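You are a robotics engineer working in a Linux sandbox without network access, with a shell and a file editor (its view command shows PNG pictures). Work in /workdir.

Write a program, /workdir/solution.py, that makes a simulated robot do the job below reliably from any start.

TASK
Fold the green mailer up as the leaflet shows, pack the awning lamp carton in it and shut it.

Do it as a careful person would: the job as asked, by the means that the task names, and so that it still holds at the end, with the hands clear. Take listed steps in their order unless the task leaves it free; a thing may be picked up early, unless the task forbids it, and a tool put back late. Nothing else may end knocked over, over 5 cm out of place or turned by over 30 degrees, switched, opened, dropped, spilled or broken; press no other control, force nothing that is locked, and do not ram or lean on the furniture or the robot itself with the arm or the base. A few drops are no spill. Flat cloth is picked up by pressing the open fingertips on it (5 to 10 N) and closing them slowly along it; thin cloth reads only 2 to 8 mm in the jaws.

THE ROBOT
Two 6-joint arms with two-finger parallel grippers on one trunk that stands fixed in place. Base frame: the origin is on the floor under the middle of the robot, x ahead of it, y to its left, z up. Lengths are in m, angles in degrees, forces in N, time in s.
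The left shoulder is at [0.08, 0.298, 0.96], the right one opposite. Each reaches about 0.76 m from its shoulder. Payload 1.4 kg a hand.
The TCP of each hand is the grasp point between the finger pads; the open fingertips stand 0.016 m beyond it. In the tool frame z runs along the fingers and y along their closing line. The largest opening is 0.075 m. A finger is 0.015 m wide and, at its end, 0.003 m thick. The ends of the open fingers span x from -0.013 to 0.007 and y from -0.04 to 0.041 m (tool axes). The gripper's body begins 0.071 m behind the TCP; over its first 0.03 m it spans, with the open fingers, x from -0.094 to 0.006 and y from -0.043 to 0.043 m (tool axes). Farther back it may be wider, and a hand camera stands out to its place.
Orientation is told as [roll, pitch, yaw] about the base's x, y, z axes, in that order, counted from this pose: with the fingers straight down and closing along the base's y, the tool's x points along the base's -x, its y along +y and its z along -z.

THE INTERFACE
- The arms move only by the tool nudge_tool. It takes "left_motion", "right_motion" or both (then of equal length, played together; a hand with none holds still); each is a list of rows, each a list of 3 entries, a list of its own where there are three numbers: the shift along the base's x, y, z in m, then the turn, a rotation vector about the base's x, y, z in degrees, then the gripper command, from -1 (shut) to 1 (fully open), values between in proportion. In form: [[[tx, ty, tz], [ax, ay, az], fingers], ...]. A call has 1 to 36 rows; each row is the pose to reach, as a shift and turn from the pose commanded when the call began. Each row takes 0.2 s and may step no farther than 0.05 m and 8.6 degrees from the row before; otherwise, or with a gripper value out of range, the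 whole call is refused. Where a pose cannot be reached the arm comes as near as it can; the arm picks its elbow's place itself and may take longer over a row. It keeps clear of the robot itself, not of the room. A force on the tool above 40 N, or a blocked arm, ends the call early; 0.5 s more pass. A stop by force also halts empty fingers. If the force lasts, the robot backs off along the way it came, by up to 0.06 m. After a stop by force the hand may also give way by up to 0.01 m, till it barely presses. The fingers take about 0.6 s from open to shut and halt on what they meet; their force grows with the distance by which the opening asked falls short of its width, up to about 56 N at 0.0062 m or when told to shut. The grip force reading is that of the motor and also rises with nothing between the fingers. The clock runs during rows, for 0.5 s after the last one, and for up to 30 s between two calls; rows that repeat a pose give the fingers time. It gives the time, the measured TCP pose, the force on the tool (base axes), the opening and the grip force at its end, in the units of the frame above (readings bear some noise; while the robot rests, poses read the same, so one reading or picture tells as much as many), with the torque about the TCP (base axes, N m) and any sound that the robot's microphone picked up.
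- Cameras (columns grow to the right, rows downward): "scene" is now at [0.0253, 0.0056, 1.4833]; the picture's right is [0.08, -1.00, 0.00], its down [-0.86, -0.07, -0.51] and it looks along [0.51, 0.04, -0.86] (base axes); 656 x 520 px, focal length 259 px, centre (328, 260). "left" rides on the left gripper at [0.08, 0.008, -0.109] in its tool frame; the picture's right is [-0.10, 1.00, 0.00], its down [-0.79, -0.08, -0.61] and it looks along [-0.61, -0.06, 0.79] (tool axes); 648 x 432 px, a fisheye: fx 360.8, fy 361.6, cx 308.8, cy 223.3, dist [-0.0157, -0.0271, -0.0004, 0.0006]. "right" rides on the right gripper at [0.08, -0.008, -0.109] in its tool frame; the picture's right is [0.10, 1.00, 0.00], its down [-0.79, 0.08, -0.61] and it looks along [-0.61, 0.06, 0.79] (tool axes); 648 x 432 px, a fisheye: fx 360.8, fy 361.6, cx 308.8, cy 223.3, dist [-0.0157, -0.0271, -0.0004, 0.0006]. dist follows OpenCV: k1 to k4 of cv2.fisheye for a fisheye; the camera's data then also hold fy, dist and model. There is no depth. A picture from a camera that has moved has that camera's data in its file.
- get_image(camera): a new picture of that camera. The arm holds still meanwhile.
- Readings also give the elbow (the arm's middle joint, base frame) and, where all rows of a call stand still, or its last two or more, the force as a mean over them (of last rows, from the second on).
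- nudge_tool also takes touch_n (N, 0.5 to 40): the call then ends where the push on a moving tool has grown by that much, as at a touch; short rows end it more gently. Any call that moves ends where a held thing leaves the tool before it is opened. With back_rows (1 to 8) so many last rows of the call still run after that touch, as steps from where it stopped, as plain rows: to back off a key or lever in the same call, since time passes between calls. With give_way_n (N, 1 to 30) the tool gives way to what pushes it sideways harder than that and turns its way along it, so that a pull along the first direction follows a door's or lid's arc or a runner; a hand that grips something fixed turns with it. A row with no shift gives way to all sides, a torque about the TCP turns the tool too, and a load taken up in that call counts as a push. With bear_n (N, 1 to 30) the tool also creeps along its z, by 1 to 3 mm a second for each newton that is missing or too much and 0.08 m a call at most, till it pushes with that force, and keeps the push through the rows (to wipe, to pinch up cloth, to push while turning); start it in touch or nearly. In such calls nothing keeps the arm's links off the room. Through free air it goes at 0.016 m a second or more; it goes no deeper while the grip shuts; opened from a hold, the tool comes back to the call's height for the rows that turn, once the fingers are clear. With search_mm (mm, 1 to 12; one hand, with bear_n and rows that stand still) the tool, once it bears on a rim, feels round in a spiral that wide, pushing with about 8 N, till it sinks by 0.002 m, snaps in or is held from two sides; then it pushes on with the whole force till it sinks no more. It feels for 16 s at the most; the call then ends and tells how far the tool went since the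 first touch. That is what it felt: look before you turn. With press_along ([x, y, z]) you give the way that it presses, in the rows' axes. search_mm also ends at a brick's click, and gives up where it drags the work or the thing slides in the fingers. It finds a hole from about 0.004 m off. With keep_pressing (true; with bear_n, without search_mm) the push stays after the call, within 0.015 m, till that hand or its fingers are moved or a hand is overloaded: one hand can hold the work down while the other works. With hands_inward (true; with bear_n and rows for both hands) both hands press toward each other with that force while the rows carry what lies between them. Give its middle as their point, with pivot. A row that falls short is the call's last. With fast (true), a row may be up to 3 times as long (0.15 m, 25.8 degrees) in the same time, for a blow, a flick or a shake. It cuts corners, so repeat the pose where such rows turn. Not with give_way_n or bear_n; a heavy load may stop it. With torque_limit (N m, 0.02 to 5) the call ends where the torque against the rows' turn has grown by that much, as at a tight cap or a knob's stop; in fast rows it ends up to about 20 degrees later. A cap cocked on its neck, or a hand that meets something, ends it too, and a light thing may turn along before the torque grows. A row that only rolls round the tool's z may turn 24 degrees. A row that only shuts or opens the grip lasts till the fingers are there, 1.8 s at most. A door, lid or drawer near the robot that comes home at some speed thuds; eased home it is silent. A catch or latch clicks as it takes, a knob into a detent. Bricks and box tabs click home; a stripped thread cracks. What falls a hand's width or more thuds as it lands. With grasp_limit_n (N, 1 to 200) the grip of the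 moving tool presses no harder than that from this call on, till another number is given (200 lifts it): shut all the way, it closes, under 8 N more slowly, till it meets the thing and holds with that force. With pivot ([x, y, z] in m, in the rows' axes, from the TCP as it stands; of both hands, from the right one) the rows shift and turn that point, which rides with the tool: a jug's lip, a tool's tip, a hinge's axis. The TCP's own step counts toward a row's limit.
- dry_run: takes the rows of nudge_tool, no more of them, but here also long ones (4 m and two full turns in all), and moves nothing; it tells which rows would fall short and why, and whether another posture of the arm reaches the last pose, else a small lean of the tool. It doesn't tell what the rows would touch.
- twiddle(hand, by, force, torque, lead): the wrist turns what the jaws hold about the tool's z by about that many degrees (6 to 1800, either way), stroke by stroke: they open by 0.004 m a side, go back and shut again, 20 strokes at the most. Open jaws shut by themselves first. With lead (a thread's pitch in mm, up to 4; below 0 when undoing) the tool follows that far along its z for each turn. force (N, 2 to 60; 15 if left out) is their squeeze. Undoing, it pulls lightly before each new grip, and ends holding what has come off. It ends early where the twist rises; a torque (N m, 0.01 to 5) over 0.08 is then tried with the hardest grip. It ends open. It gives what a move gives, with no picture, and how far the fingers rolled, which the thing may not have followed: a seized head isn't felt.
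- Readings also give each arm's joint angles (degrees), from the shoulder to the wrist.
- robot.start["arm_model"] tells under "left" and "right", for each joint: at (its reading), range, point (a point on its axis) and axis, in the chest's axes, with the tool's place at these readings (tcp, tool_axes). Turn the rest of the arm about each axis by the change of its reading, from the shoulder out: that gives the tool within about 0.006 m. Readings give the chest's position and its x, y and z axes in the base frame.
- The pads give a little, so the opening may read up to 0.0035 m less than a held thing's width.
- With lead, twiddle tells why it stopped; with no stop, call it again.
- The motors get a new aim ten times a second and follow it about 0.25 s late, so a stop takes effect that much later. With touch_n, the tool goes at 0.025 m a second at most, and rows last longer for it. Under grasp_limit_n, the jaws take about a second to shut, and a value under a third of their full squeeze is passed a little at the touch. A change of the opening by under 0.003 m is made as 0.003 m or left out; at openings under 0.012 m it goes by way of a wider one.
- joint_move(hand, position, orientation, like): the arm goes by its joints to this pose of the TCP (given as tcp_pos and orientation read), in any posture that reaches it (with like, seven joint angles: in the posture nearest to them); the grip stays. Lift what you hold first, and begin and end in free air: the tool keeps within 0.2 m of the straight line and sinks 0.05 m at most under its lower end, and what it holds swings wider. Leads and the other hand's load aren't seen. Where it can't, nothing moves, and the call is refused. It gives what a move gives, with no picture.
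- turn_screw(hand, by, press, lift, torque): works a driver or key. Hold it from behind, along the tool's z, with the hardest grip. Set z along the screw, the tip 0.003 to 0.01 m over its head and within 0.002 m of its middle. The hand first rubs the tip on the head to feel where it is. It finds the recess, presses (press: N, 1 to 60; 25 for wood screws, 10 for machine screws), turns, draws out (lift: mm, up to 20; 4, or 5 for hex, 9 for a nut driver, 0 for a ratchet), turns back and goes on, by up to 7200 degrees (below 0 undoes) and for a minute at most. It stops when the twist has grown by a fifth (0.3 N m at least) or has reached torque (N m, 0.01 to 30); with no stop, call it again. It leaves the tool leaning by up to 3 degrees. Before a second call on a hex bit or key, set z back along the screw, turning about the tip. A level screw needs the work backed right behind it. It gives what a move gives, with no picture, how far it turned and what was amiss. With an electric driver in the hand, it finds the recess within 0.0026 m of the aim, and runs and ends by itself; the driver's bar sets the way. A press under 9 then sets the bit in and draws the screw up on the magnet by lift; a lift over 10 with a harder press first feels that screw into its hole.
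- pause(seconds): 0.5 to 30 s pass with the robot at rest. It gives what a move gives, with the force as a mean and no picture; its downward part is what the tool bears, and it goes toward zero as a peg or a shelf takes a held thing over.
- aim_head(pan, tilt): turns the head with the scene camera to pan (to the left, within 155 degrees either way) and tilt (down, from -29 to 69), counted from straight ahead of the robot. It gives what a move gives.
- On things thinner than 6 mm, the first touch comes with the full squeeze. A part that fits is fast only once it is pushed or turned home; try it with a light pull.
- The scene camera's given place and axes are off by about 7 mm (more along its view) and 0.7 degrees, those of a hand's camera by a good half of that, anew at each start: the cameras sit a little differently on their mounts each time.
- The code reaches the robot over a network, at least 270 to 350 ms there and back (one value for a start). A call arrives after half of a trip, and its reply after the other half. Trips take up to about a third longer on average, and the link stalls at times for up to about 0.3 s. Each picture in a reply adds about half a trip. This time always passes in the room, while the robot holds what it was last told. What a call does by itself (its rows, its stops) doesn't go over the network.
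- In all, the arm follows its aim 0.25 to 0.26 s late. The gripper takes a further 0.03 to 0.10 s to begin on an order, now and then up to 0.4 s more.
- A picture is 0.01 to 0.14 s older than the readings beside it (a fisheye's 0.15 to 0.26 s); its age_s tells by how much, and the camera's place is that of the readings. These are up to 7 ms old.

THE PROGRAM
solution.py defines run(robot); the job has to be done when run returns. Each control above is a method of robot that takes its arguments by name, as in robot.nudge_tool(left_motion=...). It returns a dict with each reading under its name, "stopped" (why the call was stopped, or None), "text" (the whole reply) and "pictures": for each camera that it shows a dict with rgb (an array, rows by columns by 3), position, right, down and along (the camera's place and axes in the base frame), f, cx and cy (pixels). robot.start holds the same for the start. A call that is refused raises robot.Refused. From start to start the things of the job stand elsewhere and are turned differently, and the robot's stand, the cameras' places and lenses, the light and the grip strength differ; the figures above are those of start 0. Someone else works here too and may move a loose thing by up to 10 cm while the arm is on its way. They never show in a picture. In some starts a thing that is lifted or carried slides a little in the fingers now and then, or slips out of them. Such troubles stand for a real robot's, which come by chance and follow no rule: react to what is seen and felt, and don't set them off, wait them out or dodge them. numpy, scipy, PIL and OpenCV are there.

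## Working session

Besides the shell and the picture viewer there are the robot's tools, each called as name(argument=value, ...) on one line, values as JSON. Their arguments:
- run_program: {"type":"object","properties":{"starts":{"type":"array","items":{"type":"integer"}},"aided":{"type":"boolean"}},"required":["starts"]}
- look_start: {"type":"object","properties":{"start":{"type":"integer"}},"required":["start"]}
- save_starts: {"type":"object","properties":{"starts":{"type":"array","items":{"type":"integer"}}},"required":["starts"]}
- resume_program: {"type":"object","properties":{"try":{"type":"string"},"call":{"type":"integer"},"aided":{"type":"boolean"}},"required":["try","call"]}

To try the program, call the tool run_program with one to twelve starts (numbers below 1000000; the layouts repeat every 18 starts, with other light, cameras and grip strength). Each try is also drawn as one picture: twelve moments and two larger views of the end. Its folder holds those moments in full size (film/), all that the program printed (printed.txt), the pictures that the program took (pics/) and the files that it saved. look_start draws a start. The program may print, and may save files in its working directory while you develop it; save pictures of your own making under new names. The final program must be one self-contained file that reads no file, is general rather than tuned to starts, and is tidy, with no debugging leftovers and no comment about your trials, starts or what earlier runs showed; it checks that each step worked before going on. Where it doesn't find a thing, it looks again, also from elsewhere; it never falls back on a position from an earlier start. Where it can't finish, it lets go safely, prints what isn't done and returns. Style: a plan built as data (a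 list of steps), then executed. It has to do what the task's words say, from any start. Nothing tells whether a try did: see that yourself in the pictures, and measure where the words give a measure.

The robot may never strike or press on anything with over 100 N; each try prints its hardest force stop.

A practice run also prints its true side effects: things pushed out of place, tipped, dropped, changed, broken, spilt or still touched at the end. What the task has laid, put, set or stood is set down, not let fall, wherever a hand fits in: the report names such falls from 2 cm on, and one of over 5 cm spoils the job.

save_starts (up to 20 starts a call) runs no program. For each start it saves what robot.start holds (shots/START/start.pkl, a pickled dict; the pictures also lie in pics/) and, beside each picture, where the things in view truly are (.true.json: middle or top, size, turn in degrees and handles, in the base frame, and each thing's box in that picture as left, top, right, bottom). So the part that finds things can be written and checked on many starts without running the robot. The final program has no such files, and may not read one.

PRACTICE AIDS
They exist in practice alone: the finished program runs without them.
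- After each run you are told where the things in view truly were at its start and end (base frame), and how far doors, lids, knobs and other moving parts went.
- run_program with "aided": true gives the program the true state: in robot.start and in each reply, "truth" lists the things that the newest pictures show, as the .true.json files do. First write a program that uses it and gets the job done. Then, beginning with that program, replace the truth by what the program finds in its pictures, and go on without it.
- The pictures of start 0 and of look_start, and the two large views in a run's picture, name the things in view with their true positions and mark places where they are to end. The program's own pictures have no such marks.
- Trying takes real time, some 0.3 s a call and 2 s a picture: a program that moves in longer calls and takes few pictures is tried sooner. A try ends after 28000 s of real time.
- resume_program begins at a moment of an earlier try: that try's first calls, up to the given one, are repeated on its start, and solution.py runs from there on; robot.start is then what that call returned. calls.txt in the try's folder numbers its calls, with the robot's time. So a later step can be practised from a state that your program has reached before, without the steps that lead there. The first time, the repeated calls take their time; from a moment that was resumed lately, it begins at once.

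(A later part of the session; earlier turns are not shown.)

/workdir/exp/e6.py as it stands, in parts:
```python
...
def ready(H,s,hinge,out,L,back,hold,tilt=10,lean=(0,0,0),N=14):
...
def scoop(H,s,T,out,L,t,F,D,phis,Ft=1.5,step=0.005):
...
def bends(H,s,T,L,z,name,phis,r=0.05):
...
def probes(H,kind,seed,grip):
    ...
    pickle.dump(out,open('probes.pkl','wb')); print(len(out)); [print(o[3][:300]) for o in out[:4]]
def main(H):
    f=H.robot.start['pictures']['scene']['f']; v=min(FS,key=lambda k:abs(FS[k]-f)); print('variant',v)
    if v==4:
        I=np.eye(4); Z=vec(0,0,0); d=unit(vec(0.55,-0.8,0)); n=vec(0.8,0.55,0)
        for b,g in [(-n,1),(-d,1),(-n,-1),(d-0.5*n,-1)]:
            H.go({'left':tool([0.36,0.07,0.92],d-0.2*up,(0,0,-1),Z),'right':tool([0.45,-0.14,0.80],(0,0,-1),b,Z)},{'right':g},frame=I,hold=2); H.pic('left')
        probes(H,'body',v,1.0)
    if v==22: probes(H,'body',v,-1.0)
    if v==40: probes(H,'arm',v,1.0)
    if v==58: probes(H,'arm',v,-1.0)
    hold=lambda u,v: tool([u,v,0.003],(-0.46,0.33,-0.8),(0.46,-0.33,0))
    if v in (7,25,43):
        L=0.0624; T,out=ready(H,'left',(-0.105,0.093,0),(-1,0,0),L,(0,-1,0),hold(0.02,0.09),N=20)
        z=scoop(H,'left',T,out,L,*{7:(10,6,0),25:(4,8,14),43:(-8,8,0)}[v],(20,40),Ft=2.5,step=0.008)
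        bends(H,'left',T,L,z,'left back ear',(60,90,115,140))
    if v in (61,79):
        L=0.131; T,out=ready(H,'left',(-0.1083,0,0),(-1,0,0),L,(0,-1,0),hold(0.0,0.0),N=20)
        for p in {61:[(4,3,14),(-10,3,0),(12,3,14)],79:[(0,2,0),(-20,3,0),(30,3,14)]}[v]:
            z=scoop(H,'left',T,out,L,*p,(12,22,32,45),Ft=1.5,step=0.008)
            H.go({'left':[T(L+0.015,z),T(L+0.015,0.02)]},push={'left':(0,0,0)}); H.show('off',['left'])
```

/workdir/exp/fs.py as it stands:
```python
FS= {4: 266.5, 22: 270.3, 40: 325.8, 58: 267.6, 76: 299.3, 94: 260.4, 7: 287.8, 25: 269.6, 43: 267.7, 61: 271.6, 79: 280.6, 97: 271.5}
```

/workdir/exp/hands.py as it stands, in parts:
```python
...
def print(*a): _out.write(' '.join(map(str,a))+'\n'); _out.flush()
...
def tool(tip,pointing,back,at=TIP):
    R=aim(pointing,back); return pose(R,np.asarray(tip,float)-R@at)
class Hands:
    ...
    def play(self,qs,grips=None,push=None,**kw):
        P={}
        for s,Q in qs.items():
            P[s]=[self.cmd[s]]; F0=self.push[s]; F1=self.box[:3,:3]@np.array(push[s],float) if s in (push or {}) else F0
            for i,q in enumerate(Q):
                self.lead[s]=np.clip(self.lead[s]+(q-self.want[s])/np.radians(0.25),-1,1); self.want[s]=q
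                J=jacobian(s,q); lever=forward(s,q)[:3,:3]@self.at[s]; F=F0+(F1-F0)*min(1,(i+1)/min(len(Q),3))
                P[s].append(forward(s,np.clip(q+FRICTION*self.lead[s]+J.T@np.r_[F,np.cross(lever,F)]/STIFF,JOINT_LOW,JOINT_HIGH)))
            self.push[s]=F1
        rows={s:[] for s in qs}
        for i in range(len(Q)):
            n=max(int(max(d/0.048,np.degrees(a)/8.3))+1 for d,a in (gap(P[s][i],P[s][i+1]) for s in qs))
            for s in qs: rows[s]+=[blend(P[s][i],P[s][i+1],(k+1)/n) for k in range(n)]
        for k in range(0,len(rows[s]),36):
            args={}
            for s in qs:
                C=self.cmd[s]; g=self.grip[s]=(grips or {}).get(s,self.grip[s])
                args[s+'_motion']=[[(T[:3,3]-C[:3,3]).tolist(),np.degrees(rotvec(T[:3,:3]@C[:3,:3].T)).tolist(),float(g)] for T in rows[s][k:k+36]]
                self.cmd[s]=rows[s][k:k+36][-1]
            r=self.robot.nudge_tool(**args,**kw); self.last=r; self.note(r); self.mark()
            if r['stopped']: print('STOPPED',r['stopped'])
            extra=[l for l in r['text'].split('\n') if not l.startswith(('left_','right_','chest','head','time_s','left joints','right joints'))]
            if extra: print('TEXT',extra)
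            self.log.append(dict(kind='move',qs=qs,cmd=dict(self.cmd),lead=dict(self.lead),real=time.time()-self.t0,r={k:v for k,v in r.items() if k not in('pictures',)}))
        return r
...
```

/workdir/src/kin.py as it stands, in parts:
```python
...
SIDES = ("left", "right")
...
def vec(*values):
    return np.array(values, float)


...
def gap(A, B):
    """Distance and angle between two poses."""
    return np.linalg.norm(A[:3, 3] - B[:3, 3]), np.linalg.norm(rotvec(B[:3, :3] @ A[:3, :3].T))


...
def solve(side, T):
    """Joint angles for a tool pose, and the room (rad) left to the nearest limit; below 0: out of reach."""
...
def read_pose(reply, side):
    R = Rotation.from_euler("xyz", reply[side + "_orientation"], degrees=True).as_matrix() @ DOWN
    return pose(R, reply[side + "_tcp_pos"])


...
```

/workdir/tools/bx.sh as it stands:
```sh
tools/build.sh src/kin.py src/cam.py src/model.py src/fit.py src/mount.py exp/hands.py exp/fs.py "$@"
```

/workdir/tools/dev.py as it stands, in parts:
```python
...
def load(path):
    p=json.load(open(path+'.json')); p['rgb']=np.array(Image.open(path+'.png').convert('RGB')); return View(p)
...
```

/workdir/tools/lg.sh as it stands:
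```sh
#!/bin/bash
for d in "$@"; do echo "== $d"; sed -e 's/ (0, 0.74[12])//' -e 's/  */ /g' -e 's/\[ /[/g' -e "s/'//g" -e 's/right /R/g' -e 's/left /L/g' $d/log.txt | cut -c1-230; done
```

View /workdir/out/m1.png

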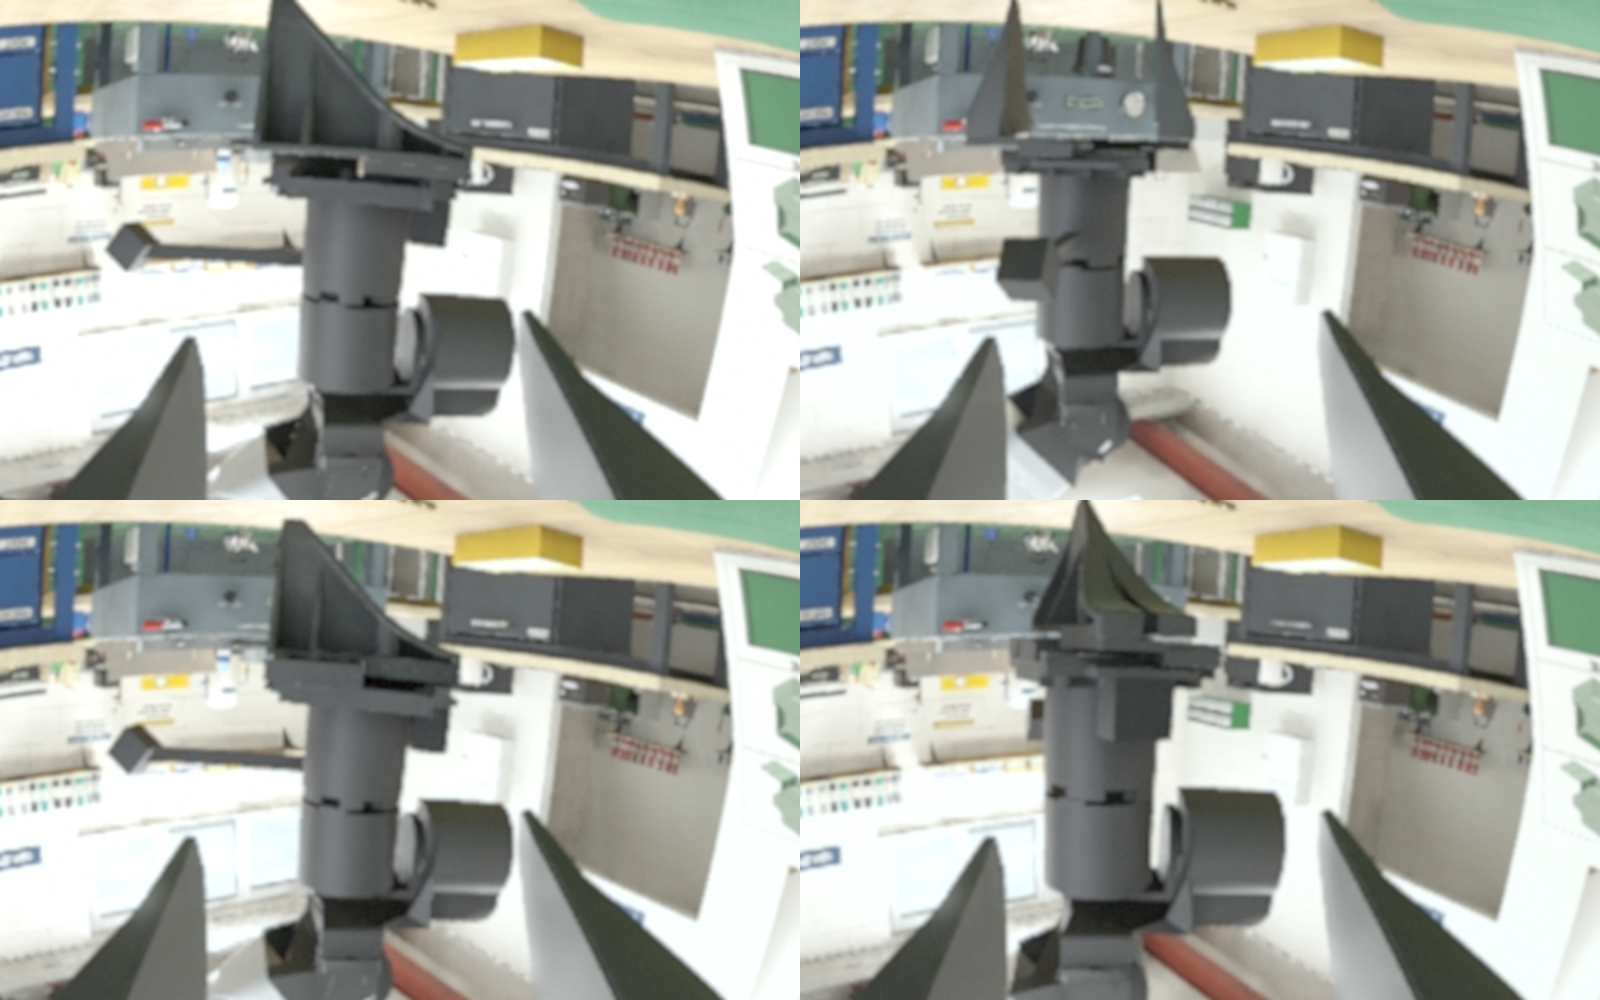

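```bash
cd /workdir; python3 - <<'E'
import pickle,numpy as np
exec(open('src/kin.py').read())
for d in ('7','61','79'):
    L=pickle.load(open(f'runs/010_start{d}/log.pkl','rb'))['log']
    for l in L[:7]:
        if l['kind']=='move' and 'right' in l['qs']:
            T=read_pose(l['r'],'right'); C=l['cmd']['right']; print(d,l['r']['stopped'] and 'STOP',(C[:3,3]-T[:3,3]).round(3),np.degrees(gap(C,T)[1]).round(1),np.degrees(solve('right',C)[0]-solve('right',T)[0]).round(1),l['r']['right_wrist_force'])
s=open('exp/hands.py').read()
s=s.replace("""            if r['stopped']: print('STOPPED',r['stopped'])
""","""            if r['stopped']:
                for o in SIDES: self.cmd[o]=read_pose(r,o); self.push[o]=np.zeros(3); self.lead[o]=np.zeros(6); self.want[o]=solve(o,self.cmd[o])[0]
""").replace("'time_s',","'time_s','stops so far',")
open('exp/hands.py','w').write(s)
s=open('exp/e6.py').read()
s=s[:s.index('def rnd')]+'''
def main(H):
    f=H.robot.start['pictures']['scene']['f']; v=min(FS,key=lambda k:abs(FS[k]-f)); print('variant',v)
    hold=lambda u,v: tool([u,v,0.003],(-0.46,0.33,-0.8),(0.46,-0.33,0),vec(0.006,0,0.016))
    H.at['right']=vec(0.006,0,0.016)
    if v in (7,25,43):
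        L=0.0624; T,out=ready(H,'left',(-0.105,0.093,0),(-1,0,0),L,(0,-1,0),hold(0.02,0.085),N=12)
        z=scoop(H,'left',T,out,L,*{7:(10,5,0),25:(10,7,10),43:(5,7,0)}[v],{7:(20,40),25:(15,30,45),43:(35,)}[v],Ft=2.5,step=0.008)
        bends(H,'left',T,L,z,'left back ear',{7:(45,90,135),25:(60,110,150),43:(75,100,120)}[v])
'''
open('exp/e6.py','w').write(s)
E
tools/bx.sh exp/e6.py; python3 tools/fake.py 7 | grep -v locate
```

```text
7 None [ 0.005  0.007 -0.004] 2.5 [-0.1  1.4 -1.1 -1.6 -1.1 -1.9] [-6.4, -8.0, 0.1]
7 None [ 0.    -0.003 -0.019] 1.6 [-0.6  2.   0.3 -1.8 -1.2  0.7] [-1.0, 0.1, 2.2]
7 STOP [-0.071 -0.099 -0.134] 25.9 [-0.9 11.4  4.3 10.2 -0.1  0.3] [-3.0, -3.8, 3.9]
61 None [ 0.002  0.014 -0.001] 3.1 [ 0.5  1.7 -1.9 -1.9 -0.6 -1.8] [-2.4, -5.9, 0.9]
61 None [-0.001 -0.004 -0.018] 1.6 [-0.5  1.7  1.  -2.1 -1.1  0.8] [0.8, 0.5, 3.3]
61 None [-0.05  -0.093 -0.108] 22.3 [-0.6  9.6  4.1  8.5 -0.6  0.6] [-3.1, -3.8, 24.2]
79 None [ 0.003  0.012 -0.002] 3.0 [ 0.2  1.5 -1.5 -2.  -0.9 -1.9] [-3.7, -7.2, -0.6]
79 None [-0.001 -0.003 -0.017] 1.4 [-0.4  1.6  1.1 -2.3 -1.   0.8] [0.4, 0.7, 1.8]
79 STOP [-0.057 -0.106 -0.119] 25.0 [-0.7 10.2  5.2  9.6 -0.8  0.5] [-0.4, -1.7, 4.2]
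variant 7
real 0.7764601707458496
 ['[22] later t=35.5 box [0.347 0.2  ] -88 (0, 0.741) l[-111.3   93.6   51.3] F[-1  1 -1] {}\n']
```

run_program(starts=[7,25,43], aided=true)

```text
start 7: the program ran to its end; ended at 40 s after 24 calls; force stops 0; side effects: spare mailer is still touched; spare mailer back is still touched; spare mailer left back ear is still touched; picture: runs/011_start7/film.png
truly, at the start (base frame, m): green mailer middle [0.347, 0.2, 0.741], turned -88.0 degrees; awning lamp carton middle [0.774, -0.127, 0.756], turned -43.0 degrees; green mailer inside top [0.351, 0.2, 0.743], turned -88.0 degrees; green mailer front wall middle [0.249, 0.196, 0.741], turned to 0.0 degrees (shut 90.0, open 0.0); green mailer right inner wall middle [0.356, -0.009, 0.741], turned to 0.0 degrees (shut 90.0, open 0.0); green mailer right front ear middle [0.256, 0.061, 0.741], turned to -0.0 degrees (shut 90.0, open 0.0); green mailer right wall top middle [0.355, 0.025, 0.741], turned to 0.0 degrees (shut 90.0, open 0.0); green mailer left outer wall middle [0.341, 0.34, 0.741], turned to 0.0 degrees (shut 90.0, open 0.0); green mailer left front ear middle [0.245, 0.33, 0.741], turned to -0.0 degrees (shut 90.0, open 0.0); green mailer back wall middle [0.445, 0.204, 0.741], turned to -0.0 degrees (shut 90.0, open 0.0); green mailer right outer wall middle [0.353, 0.06, 0.741], turned to 0.0 degrees (shut 90.0, open 0.0); green mailer left wall top middle [0.34, 0.375, 0.741], turned to 0.0 degrees (shut 90.0, open 0.0); green mailer left back ear middle [0.438, 0.339, 0.741], turned to 0.0 degrees (shut 90.0, open 0.0); green mailer left inner wall middle [0.338, 0.409, 0.741], turned to 0.0 degrees (shut 90.0, open 0.0); green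 mailer right back ear middle [0.449, 0.069, 0.741], turned to 0.0 degrees (shut 90.0, open 0.0); green mailer lid middle [0.541, 0.208, 0.741], turned to -0.0 degrees (shut 90.0, open 0.0)
truly, at the end (base frame, m): green mailer middle [0.347, 0.199, 0.742], turned -87.0 degrees; awning lamp carton middle [0.774, -0.127, 0.756], turned -43.0 degrees; green mailer inside top [0.351, 0.199, 0.743], turned -87.0 degrees; green mailer back wall middle [0.445, 0.204, 0.741], turned to -0.0 degrees (shut 90.0, open 0.0); green mailer left back ear middle [0.439, 0.313, 0.771], turned to 81.7 degrees (shut 90.0, open 0.0); green mailer right back ear middle [0.45, 0.069, 0.742], turned to 0.0 degrees (shut 90.0, open 0.0); green mailer lid middle [0.542, 0.208, 0.741], turned to 0.0 degrees (shut 90.0, open 0.0); green mailer left outer wall middle [0.341, 0.339, 0.742], turned to 0.0 degrees (shut 90.0, open 0.0); green mailer left lid wing middle [0.538, 0.328, 0.742], turned to 0.0 degrees (shut 90.0, open 0.0); green mailer right outer wall middle [0.353, 0.059, 0.742], turned to 0.0 degrees (shut 90.0, open 0.0); green mailer left wall top middle [0.339, 0.374, 0.742], turned to -0.0 degrees (shut 90.0, open 0.0); green mailer right lid wing middle [0.548, 0.088, 0.742], turned to 0.0 degrees (shut 90.0, open 0.0); green mailer left inner wall middle [0.338, 0.408, 0.742], turned to -0.0 degrees (shut 90.0, open 0.0); green mailer right wall top middle [0.355, 0.025, 0.742], turned to -0.0 degrees (shut 90.0, open 0.0); green mailer front wall middle [0.25, 0.195, 0.742], turned to -0.0 degrees (shut 90.0, open 0.0); green mailer right inner wall middle [0.357, -0.01, 0.742], turned to -0.0 degrees (shut 90.0, open 0.0)
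truly, parts that move: green mailer front wall turns from 90 (shut) to 0 (open) degrees: 0 at the start, 0 to 0 on the way, -0 at the end; green mailer right inner wall turns from 90 (shut) to 0 (open) degrees: 0 at the start, 0 to 0 on the way, -0 at the end; green mailer right front ear turns from 90 (shut) to 0 (open) degrees: -0 at the start, -0 to -0 on the way, -0 at the end; green mailer right wall top turns from 90 (shut) to 0 (open) degrees: 0 at the start, 0 to 0 on the way, -0 at the end; green mailer left outer wall turns from 90 (shut) to 0 (open) degrees: 0 at the start, 0 to 0 on the way, 0 at the end; green mailer left front ear turns from 90 (shut) to 0 (open) degrees: -0 at the start, -0 to -0 on the way, -0 at the end; green mailer back wall turns from 90 (shut) to 0 (open) degrees: -0 at the start, -0 to -0 on the way, -0 at the end; green mailer right outer wall turns from 90 (shut) to 0 (open) degrees: 0 at the start, 0 to 0 on the way, 0 at the end

start 25: the program ran to its end; ended at 45 s after 26 calls; force stops 0; side effects: spare mailer is still touched; spare mailer back is still touched; spare mailer left back ear is still touched; picture: runs/011_start25/film.png
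truly, at the start (base frame, m): green mailer middle [0.347, 0.2, 0.741], turned -88.0 degrees; awning lamp carton middle [0.774, -0.127, 0.756], turned -43.0 degrees; green mailer inside top [0.351, 0.2, 0.743], turned -88.0 degrees; green mailer front wall middle [0.249, 0.196, 0.741], turned to 0.0 degrees (shut 90.0, open 0.0); green mailer left outer wall middle [0.341, 0.34, 0.741], turned to 0.0 degrees (shut 90.0, open 0.0); green mailer left front ear middle [0.245, 0.33, 0.741], turned to -0.0 degrees (shut 90.0, open 0.0); green mailer back wall middle [0.445, 0.204, 0.741], turned to -0.0 degrees (shut 90.0, open 0.0); green mailer left wall top middle [0.34, 0.375, 0.741], turned to 0.0 degrees (shut 90.0, open 0.0); green mailer left back ear middle [0.438, 0.339, 0.741], turned to 0.0 degrees (shut 90.0, open 0.0); green mailer left inner wall middle [0.338, 0.409, 0.741], turned to 0.0 degrees (shut 90.0, open 0.0); green mailer right outer wall middle [0.353, 0.06, 0.741], turned to 0.0 degrees (shut 90.0, open 0.0); green mailer right front ear middle [0.256, 0.061, 0.741], turned to -0.0 degrees (shut 90.0, open 0.0); green mailer right back ear middle [0.449, 0.069, 0.741], turned to 0.0 degrees (shut 90.0, open 0.0); green mailer right wall top middle [0.355, 0.025, 0.741], turned to 0.0 degrees (shut 90.0, open 0.0); green mailer lid middle [0.541, 0.208, 0.741], turned to -0.0 degrees (shut 90.0, open 0.0); green mailer left lid wing middle [0.538, 0.329, 0.741], turned to 0.0 degrees (shut 90.0, open 0.0)
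truly, at the end (base frame, m): green mailer middle [0.347, 0.2, 0.742], turned -87.0 degrees; awning lamp carton middle [0.774, -0.127, 0.756], turned -43.0 degrees; green mailer inside top [0.351, 0.2, 0.743], turned -87.0 degrees; green mailer back wall middle [0.445, 0.204, 0.741], turned to -0.0 degrees (shut 90.0, open 0.0); green mailer left back ear middle [0.439, 0.306, 0.771], turned to 95.7 degrees (shut 90.0, open 0.0); green mailer right back ear middle [0.45, 0.069, 0.742], turned to 0.0 degrees (shut 90.0, open 0.0); green mailer lid middle [0.541, 0.208, 0.741], turned to 0.0 degrees (shut 90.0, open 0.0); green mailer left outer wall middle [0.341, 0.34, 0.742], turned to 0.0 degrees (shut 90.0, open 0.0); green mailer left lid wing middle [0.538, 0.329, 0.742], turned to 0.0 degrees (shut 90.0, open 0.0); green mailer right outer wall middle [0.353, 0.06, 0.742], turned to 0.0 degrees (shut 90.0, open 0.0); green mailer right lid wing middle [0.548, 0.088, 0.742], turned to 0.0 degrees (shut 90.0, open 0.0); green mailer left wall top middle [0.339, 0.374, 0.742], turned to -0.0 degrees (shut 90.0, open 0.0); green mailer right wall top middle [0.355, 0.025, 0.742], turned to -0.0 degrees (shut 90.0, open 0.0); green mailer left inner wall middle [0.338, 0.409, 0.742], turned to -0.0 degrees (shut 90.0, open 0.0); green mailer front wall middle [0.25, 0.195, 0.742], turned to -0.0 degrees (shut 90.0, open 0.0); green mailer right inner wall middle [0.356, -0.009, 0.742], turned to -0.0 degrees (shut 90.0, open 0.0)
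truly, parts that move: green mailer front wall turns from 90 (shut) to 0 (open) degrees: 0 at the start, 0 to 0 on the way, -0 at the end; green mailer left outer wall turns from 90 (shut) to 0 (open) degrees: 0 at the start, 0 to 0 on the way, 0 at the end; green mailer left front ear turns from 90 (shut) to 0 (open) degrees: -0 at the start, -0 to -0 on the way, 0 at the end; green mailer back wall turns from 90 (shut) to 0 (open) degrees: -0 at the start, -0 to -0 on the way, -0 at the end; green mailer left wall top turns from 90 (shut) to 0 (open) degrees: 0 at the start, 0 to 0 on the way, -0 at the end; green mailer left back ear turns from 90 (shut) to 0 (open) degrees: 0 at the start, 0 to 131.3 on the way, 95.7 at the end; green mailer left inner wall turns from 90 (shut) to 0 (open) degrees: 0 at the start, 0 to 0 on the way, -0 at the end; green mailer right outer wall turns from 90 (shut) to 0 (open) degrees: 0 at the start, 0 to 0 on the way, 0 at the end

start 43: the program ran to its end; ended at 40 s after 23 calls; force stops 0; side effects: spare mailer is still touched; spare mailer back is still touched; spare mailer left back ear is still touched; picture: runs/011_start43/film.png
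truly, at the start (base frame, m): green mailer middle [0.347, 0.2, 0.741], turned -88.0 degrees; awning lamp carton middle [0.774, -0.127, 0.756], turned -43.0 degrees; green mailer inside top [0.351, 0.2, 0.743], turned -88.0 degrees; green mailer left front ear middle [0.245, 0.33, 0.741], turned to -0.0 degrees (shut 90.0, open 0.0); green mailer left outer wall middle [0.341, 0.34, 0.741], turned to 0.0 degrees (shut 90.0, open 0.0); green mailer front wall middle [0.249, 0.196, 0.741], turned to 0.0 degrees (shut 90.0, open 0.0); green mailer left wall top middle [0.34, 0.375, 0.741], turned to 0.0 degrees (shut 90.0, open 0.0); green mailer left inner wall middle [0.338, 0.409, 0.741], turned to 0.0 degrees (shut 90.0, open 0.0); green mailer left back ear middle [0.438, 0.339, 0.741], turned to 0.0 degrees (shut 90.0, open 0.0); green mailer back wall middle [0.445, 0.204, 0.741], turned to -0.0 degrees (shut 90.0, open 0.0); green mailer right front ear middle [0.256, 0.061, 0.741], turned to -0.0 degrees (shut 90.0, open 0.0); green mailer right outer wall middle [0.353, 0.06, 0.741], turned to 0.0 degrees (shut 90.0, open 0.0); green mailer left lid wing middle [0.538, 0.329, 0.741], turned to 0.0 degrees (shut 90.0, open 0.0); green mailer right wall top middle [0.355, 0.025, 0.741], turned to 0.0 degrees (shut 90.0, open 0.0); green mailer right back ear middle [0.449, 0.069, 0.741], turned to 0.0 degrees (shut 90.0, open 0.0); green mailer lid middle [0.541, 0.208, 0.741], turned to -0.0 degrees (shut 90.0, open 0.0)
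truly, at the end (base frame, m): green mailer middle [0.347, 0.2, 0.742], turned -88.0 degrees; awning lamp carton middle [0.774, -0.127, 0.756], turned -43.0 degrees; green mailer inside top [0.351, 0.2, 0.743], turned -88.0 degrees; green mailer back wall middle [0.445, 0.204, 0.741], turned to -0.0 degrees (shut 90.0, open 0.0); green mailer left back ear middle [0.439, 0.321, 0.769], turned to 66.5 degrees (shut 90.0, open 0.0); green mailer lid middle [0.541, 0.208, 0.741], turned to 0.0 degrees (shut 90.0, open 0.0); green mailer right back ear middle [0.449, 0.069, 0.742], turned to 0.0 degrees (shut 90.0, open 0.0); green mailer left outer wall middle [0.341, 0.34, 0.742], turned to -0.0 degrees (shut 90.0, open 0.0); green mailer left lid wing middle [0.538, 0.329, 0.742], turned to 0.0 degrees (shut 90.0, open 0.0); green mailer left wall top middle [0.34, 0.375, 0.742], turned to -0.0 degrees (shut 90.0, open 0.0); green mailer right outer wall middle [0.353, 0.06, 0.742], turned to 0.0 degrees (shut 90.0, open 0.0); green mailer right lid wing middle [0.548, 0.088, 0.742], turned to 0.0 degrees (shut 90.0, open 0.0); green mailer left inner wall middle [0.338, 0.409, 0.742], turned to 0.0 degrees (shut 90.0, open 0.0); green mailer right wall top middle [0.355, 0.025, 0.742], turned to -0.0 degrees (shut 90.0, open 0.0); green mailer front wall middle [0.249, 0.196, 0.742], turned to -0.0 degrees (shut 90.0, open 0.0); green mailer tuck flap middle [0.634, 0.212, 0.742], turned to -0.0 degrees (shut 90.0, open 0.0)
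truly, parts that move: green mailer left front ear turns from 90 (shut) to 0 (open) degrees: -0 at the start, -0 to -0 on the way, -0 at the end; green mailer left outer wall turns from 90 (shut) to 0 (open) degrees: 0 at the start, 0 to 0 on the way, -0 at the end; green mailer front wall turns from 90 (shut) to 0 (open) degrees: 0 at the start, 0 to 0 on the way, -0 at the end; green mailer left wall top turns from 90 (shut) to 0 (open) degrees: 0 at the start, 0 to 0 on the way, -0 at the end; green mailer left inner wall turns from 90 (shut) to 0 (open) degrees: 0 at the start, 0 to 0 on the way, 0 at the end; green mailer left back ear turns from 90 (shut) to 0 (open) degrees: 0 at the start, 0 to 115.6 on the way, 66.5 at the end; green mailer back wall turns from 90 (shut) to 0 (open) degrees: -0 at the start, -0 to -0 on the way, -0 at the end; green mailer right front ear turns from 90 (shut) to 0 (open) degrees: -0 at the start, -0 to -0 on the way, -0 at the end
```

```bash
cd /workdir; for i in 7 25 43; do tools/lg.sh $(ls -d runs/*_start$i | tail -1) | sed 's/ box [^l]*l/ l/' | cut -c1-150; done
```

```text
== runs/011_start7
variant 7
locate L155 0.4 [-1.8 0.7 -1.2 1.3 -1.8 4.2] tip moved [3.2 3.8 0.9]
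locate R204 0.33 [0.8 0.6 -0.6 0.4 3.5 -2.5] tip moved [3.6 3.5 -3.7]
locate L123 0.61 [-2. 0.7 -1.3 1.7 -2. 3.8] tip moved [0.7 -1.1 0.4]
[6] low t=8.1 l[-175.7 93. 21.2] F[0 1 2] r[21.2 79.2 0.1] F[3 -4 15] {}
[9] in t=10 F=5 D=0 t=12.4 l[-170.2 91.7 0.8] F[-6 2 6] {}
[10] phi 20 t=13.9 l[-159.4 93.1 18.5] F[-6 0 -2] {Lback ear: 15}
[11] phi 40 t=15.4 l[-150.9 92.8 37.4] F[-6 0 0] {Lback ear: 34}
[12] off t=17.3 l[-185.6 90.4 11.1] F[2 -5 1] {Lback ear: 12}
[14] under t=20.6 l[-169.8 95. 2.9] F[-6 5 2] {Lback ear: 12}
[16] push 45 t=23.1 l[-145.7 91.4 31. ] F[-3 0 -2] {Lback ear: 39}
[17] release t=24.8 l[-158.5 94.1 2. ] F[-1 1 8] {Lback ear: 17}
[18] push 90 t=27.7 l[-109.2 89.1 44.3] F[-4 6 -1] {Lback ear: 80}
[19] release t=29.4 l[-145.9 93.9 34.1] F[3 -5 1] {Lback ear: 44}
[20] push 135 t=32.2 l[-78.2 92. 37.9] F[-5 2 2] {Lback ear: 124}
[21] release t=33.9 l[-110.7 89.6 45.3] F[0 -3 -1] {Lback ear: 82}
[22] later t=39.0 l[-110.9 89. 45.7] F[1 -2 0] {Lback ear: 82}
real 151.52984952926636
== runs/011_start25
variant 25
locate L152 0.39 [-1.8 0.7 -1.2 1.5 -1.9 4.3] tip moved [3.1 2.6 0.9]
locate R195 0.32 [0.8 0.7 -0.3 1.3 3.7 -1.6] tip moved [7. 0.1 -7.1]
locate L125 0.6 [-1.9 0.7 -1.3 1.7 -1.9 4.1] tip moved [0.7 0.3 0.3]
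[6] low t=9.7 l[-175.7 95.3 21.8] F[0 1 1] r[23.7 79.3 -3.1] F[2 -4 15] {}
[9] in t=10 F=7 D=10 t=13.8 l[-165.5 92. 0.9] F[-9 2 5] {}
[10] press t=15.3 l[-165. 91.7 -0.7] F[-7 0 12] {}
[11] phi 15 t=16.8 l[-159.6 94.2 10.7] F[-8 1 -2] {Lback ear: 8}
[12] phi 30 t=18.3 l[-155.8 94.1 26.2] F[-8 3 -1] {Lback ear: 22}
[13] phi 45 t=19.8 l[-147.7 93.8 39.9] F[-7 1 1] {Lback ear: 37}
[14] off t=21.9 l[-187.7 90.2 12.2] F[2 -6 1] {Lback ear: 14}
[16] under t=25.2 l[-166.5 95.7 2.7] F[-5 5 2] {Lback ear: 14}
[18] push 60 t=27.6 l[-134.8 90. 38.6] F[-3 6 -1] {Lback ear: 52}
[19] release t=29.3 l[-157.9 94.7 12.4] F[1 -2 2] {Lback ear: 24}
[20] push 110 t=32.2 l[-90.7 90.3 42.8] F[-2 6 -1] {Lback ear: 105}
[21] release t=33.9 l[-131.9 90.8 45.5] F[2 -6 1] {Lback ear: 60}
[22] push 150 t=36.8 l[-74.2 99.1 32.3] F[-5 1 4] {Lback ear: 131}
[23] release t=38.4 l[-99.2 91.7 44.8] F[0 -1 -3] {Lback ear: 96}
[24] later t=43.5 l[-99.4 90.1 45.9] F[1 1 -3] {Lback ear: 96}
real 179.71357583999634
== runs/011_start43
variant 43
locate L149 0.4 [-1.9 0.9 -1.4 1.6 -2.1 3.9] tip moved [2.9 3.1 0.6]
locate R187 0.34 [0.8 0.4 0. 1.1 3.5 -1.9] tip moved [7.1 -0.3 -6.2]
locate L120 0.66 [-2. 0.8 -1.4 1.7 -2.1 3.8] tip moved [1.2 -0.2 0.2]
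[6] low t=9.3 l[-174.4 92.4 20. ] F[0 1 2] r[22.4 82.2 -2.2] F[-1 -1 16] {}
[9] in t=5 F=7 D=0 t=13.1 l[-163.1 93.2 -0.4] F[-6 5 6] {}
[10] phi 35 t=15.1 l[-154.6 92.3 30.4] F[-7 0 -1] {Lback ear: 28}
[11] off t=16.9 l[-187.5 91.3 11.4] F[3 -5 2] {Lback ear: 8}
[13] under t=19.9 l[-168. 95.6 2.3] F[-6 5 2] {Lback ear: 8}
[15] push 75 t=23.1 l[-123.7 90.9 44.3] F[-2 5 0] {Lback ear: 64}
[16] release t=24.8 l[-154.5 94.7 23.4] F[2 -4 0] {Lback ear: 32}
[17] push 100 t=27.5 l[-100.4 90.1 44.7] F[-2 6 0] {Lback ear: 93}
[18] release t=29.1 l[-141.5 90.8 41.3] F[3 -7 0] {Lback ear: 51}
[19] push 120 t=31.9 l[-84.8 89.7 39.4] F[-4 5 0] {Lback ear: 116}
[20] release t=33.5 l[-125.6 91.2 48.2] F[2 -4 1] {Lback ear: 67}
[21] later t=38.5 l[-126.1 91.1 48.3] F[2 -5 -1] {Lback ear: 66}
real 163.1183660030365
```

```bash
cd /workdir
python3 - <<'E'
import pickle,re,collections
for d in (4,22,40,58):
    P=pickle.load(open(f'runs/010_start{d}/probes.pkl','rb'))
    c=collections.Counter(re.sub(r'[-\d., ]+',' ',p[3])[:150] for p in P)
    print(d,len(P)); [print('  ',n,k) for k,n in c.most_common(7)]
print([p[3] for p in P[:3]])
E
```

```text
4 178
   176 right hand would fall short: row (row : the arm would meet the robot's body; short by m and degrees; no clear posture reaches the last pose from here)
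   2 right hand would fall short: row (row : the arm would meet the robot's body; short by m and degrees; no clear posture reaches the last pose from here;
22 168
   165 right hand would fall short: row (row : the arm would meet the robot's body; short by m and degrees; no clear posture reaches the last pose from here)
   2 right hand would fall short: row (row : the arm would meet the robot's body; short by m and degrees; no clear posture reaches the last pose from here;
   1 right hand would fall short: row (row : joint at its end ( is at the shoulder); short by m and degrees; no clear posture reaches the last pose from he
40 148
   75 right hand would fall short: row (row : the arm would meet the other arm; short by m and degrees; another posture of the arm reaches the last pose)
   31 right hand would fall short: row (row : the arm would meet the other arm; short by m and degrees; no clear posture reaches the last pose from here; it
   21 every row is in reach
   9 right hand would fall short: row (row : joint at its end ( is at the shoulder); short by m and degrees; no clear posture reaches the last pose from he
   7 right hand would fall short: row (row : the arm would meet the robot's body; short by m and degrees; no clear posture reaches the last pose from here;
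   2 left hand would fall short: row (row : the arm would meet the other arm; short by m and degrees; another posture of the arm reaches the last pose)
rig
   1 right hand would fall short: row (row : the arm would meet the other arm; short by m and degrees; no clear posture reaches the last pose from here)
58 166
   87 right hand would fall short: row (row : the arm would meet the other arm; short by m and degrees; another posture of the arm reaches the last pose)
   31 right hand would fall short: row (row : the arm would meet the other arm; short by m and degrees; no clear posture reaches the last pose from here; it
   23 every row is in reach
   11 right hand would fall short: row (row : joint at its end ( is at the shoulder); short by m and degrees; no clear posture reaches the last pose from he
   4 left hand would fall short: row (row : the arm would meet the other arm; short by m and degrees; another posture of the arm reaches the last pose)
rig
   4 right hand would fall short: row (row : the arm can't take that pose from this posture; short by m and degrees; no clear posture reaches the last pose
   3 left hand would fall short: row (row : the arm would meet the robot's body; short by m and degrees; no clear posture reaches the last pose from here; 
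['right hand would fall short: row 15, 16, 17, 18, 19, 20, 21, 22, 23, 24, 25, 26, 27, 28, 29, 30, 31, 32, 33, 34 (row 15: the arm would meet the other arm; short by 0.011 m and 0.0 degrees; another posture of the arm reaches the last pose)', 'right hand would fall short: row 32, 33, 34 (row 32: the arm would meet the other arm; short by 0.003 m and 0.0 degrees; another posture of the arm reaches the last pose)', 'right hand would fall short: row 8, 9, 10, 11, 12, 13, 14, 15, 16, 17, 18, 19, 20, 21, 22, 23, 24, 25, 26, 27, 28, 29, 30, 31, 32, 33, 34 (row 8: the arm would meet the other arm; short by 0.009 m and 0.0 degrees; another posture of the arm reaches the last pose)']
```

```bash
cd /workdir; ls; ls runs src exp tools
```

```text
exp
out
pics
runs
shots
solution.py
src
start0
tools
exp:
basic.py
e1.py
e2.py
e3.py
e4.py
e5.py
e6.py
fs.py
hands.py

runs:
002_start0
003_start0
004_start11
004_start4
004_start7
006_start22
006_start4
006_start40
006_start58
007_start22
007_start4
007_start40
008_start13
008_start14
008_start4
008_start7
010_start22
010_start25
010_start4
010_start40
010_start43
010_start58
010_start61
010_start7
010_start79
011_start25
011_start43
011_start7

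src:
cam.py
fit.py
kin.py
model.py
mount.py

tools:
build.sh
bx.sh
dev.py
fake.py
lg.sh
mont.py
t_col.py
t_fit.py
t_mount.py
t_outline.py
```

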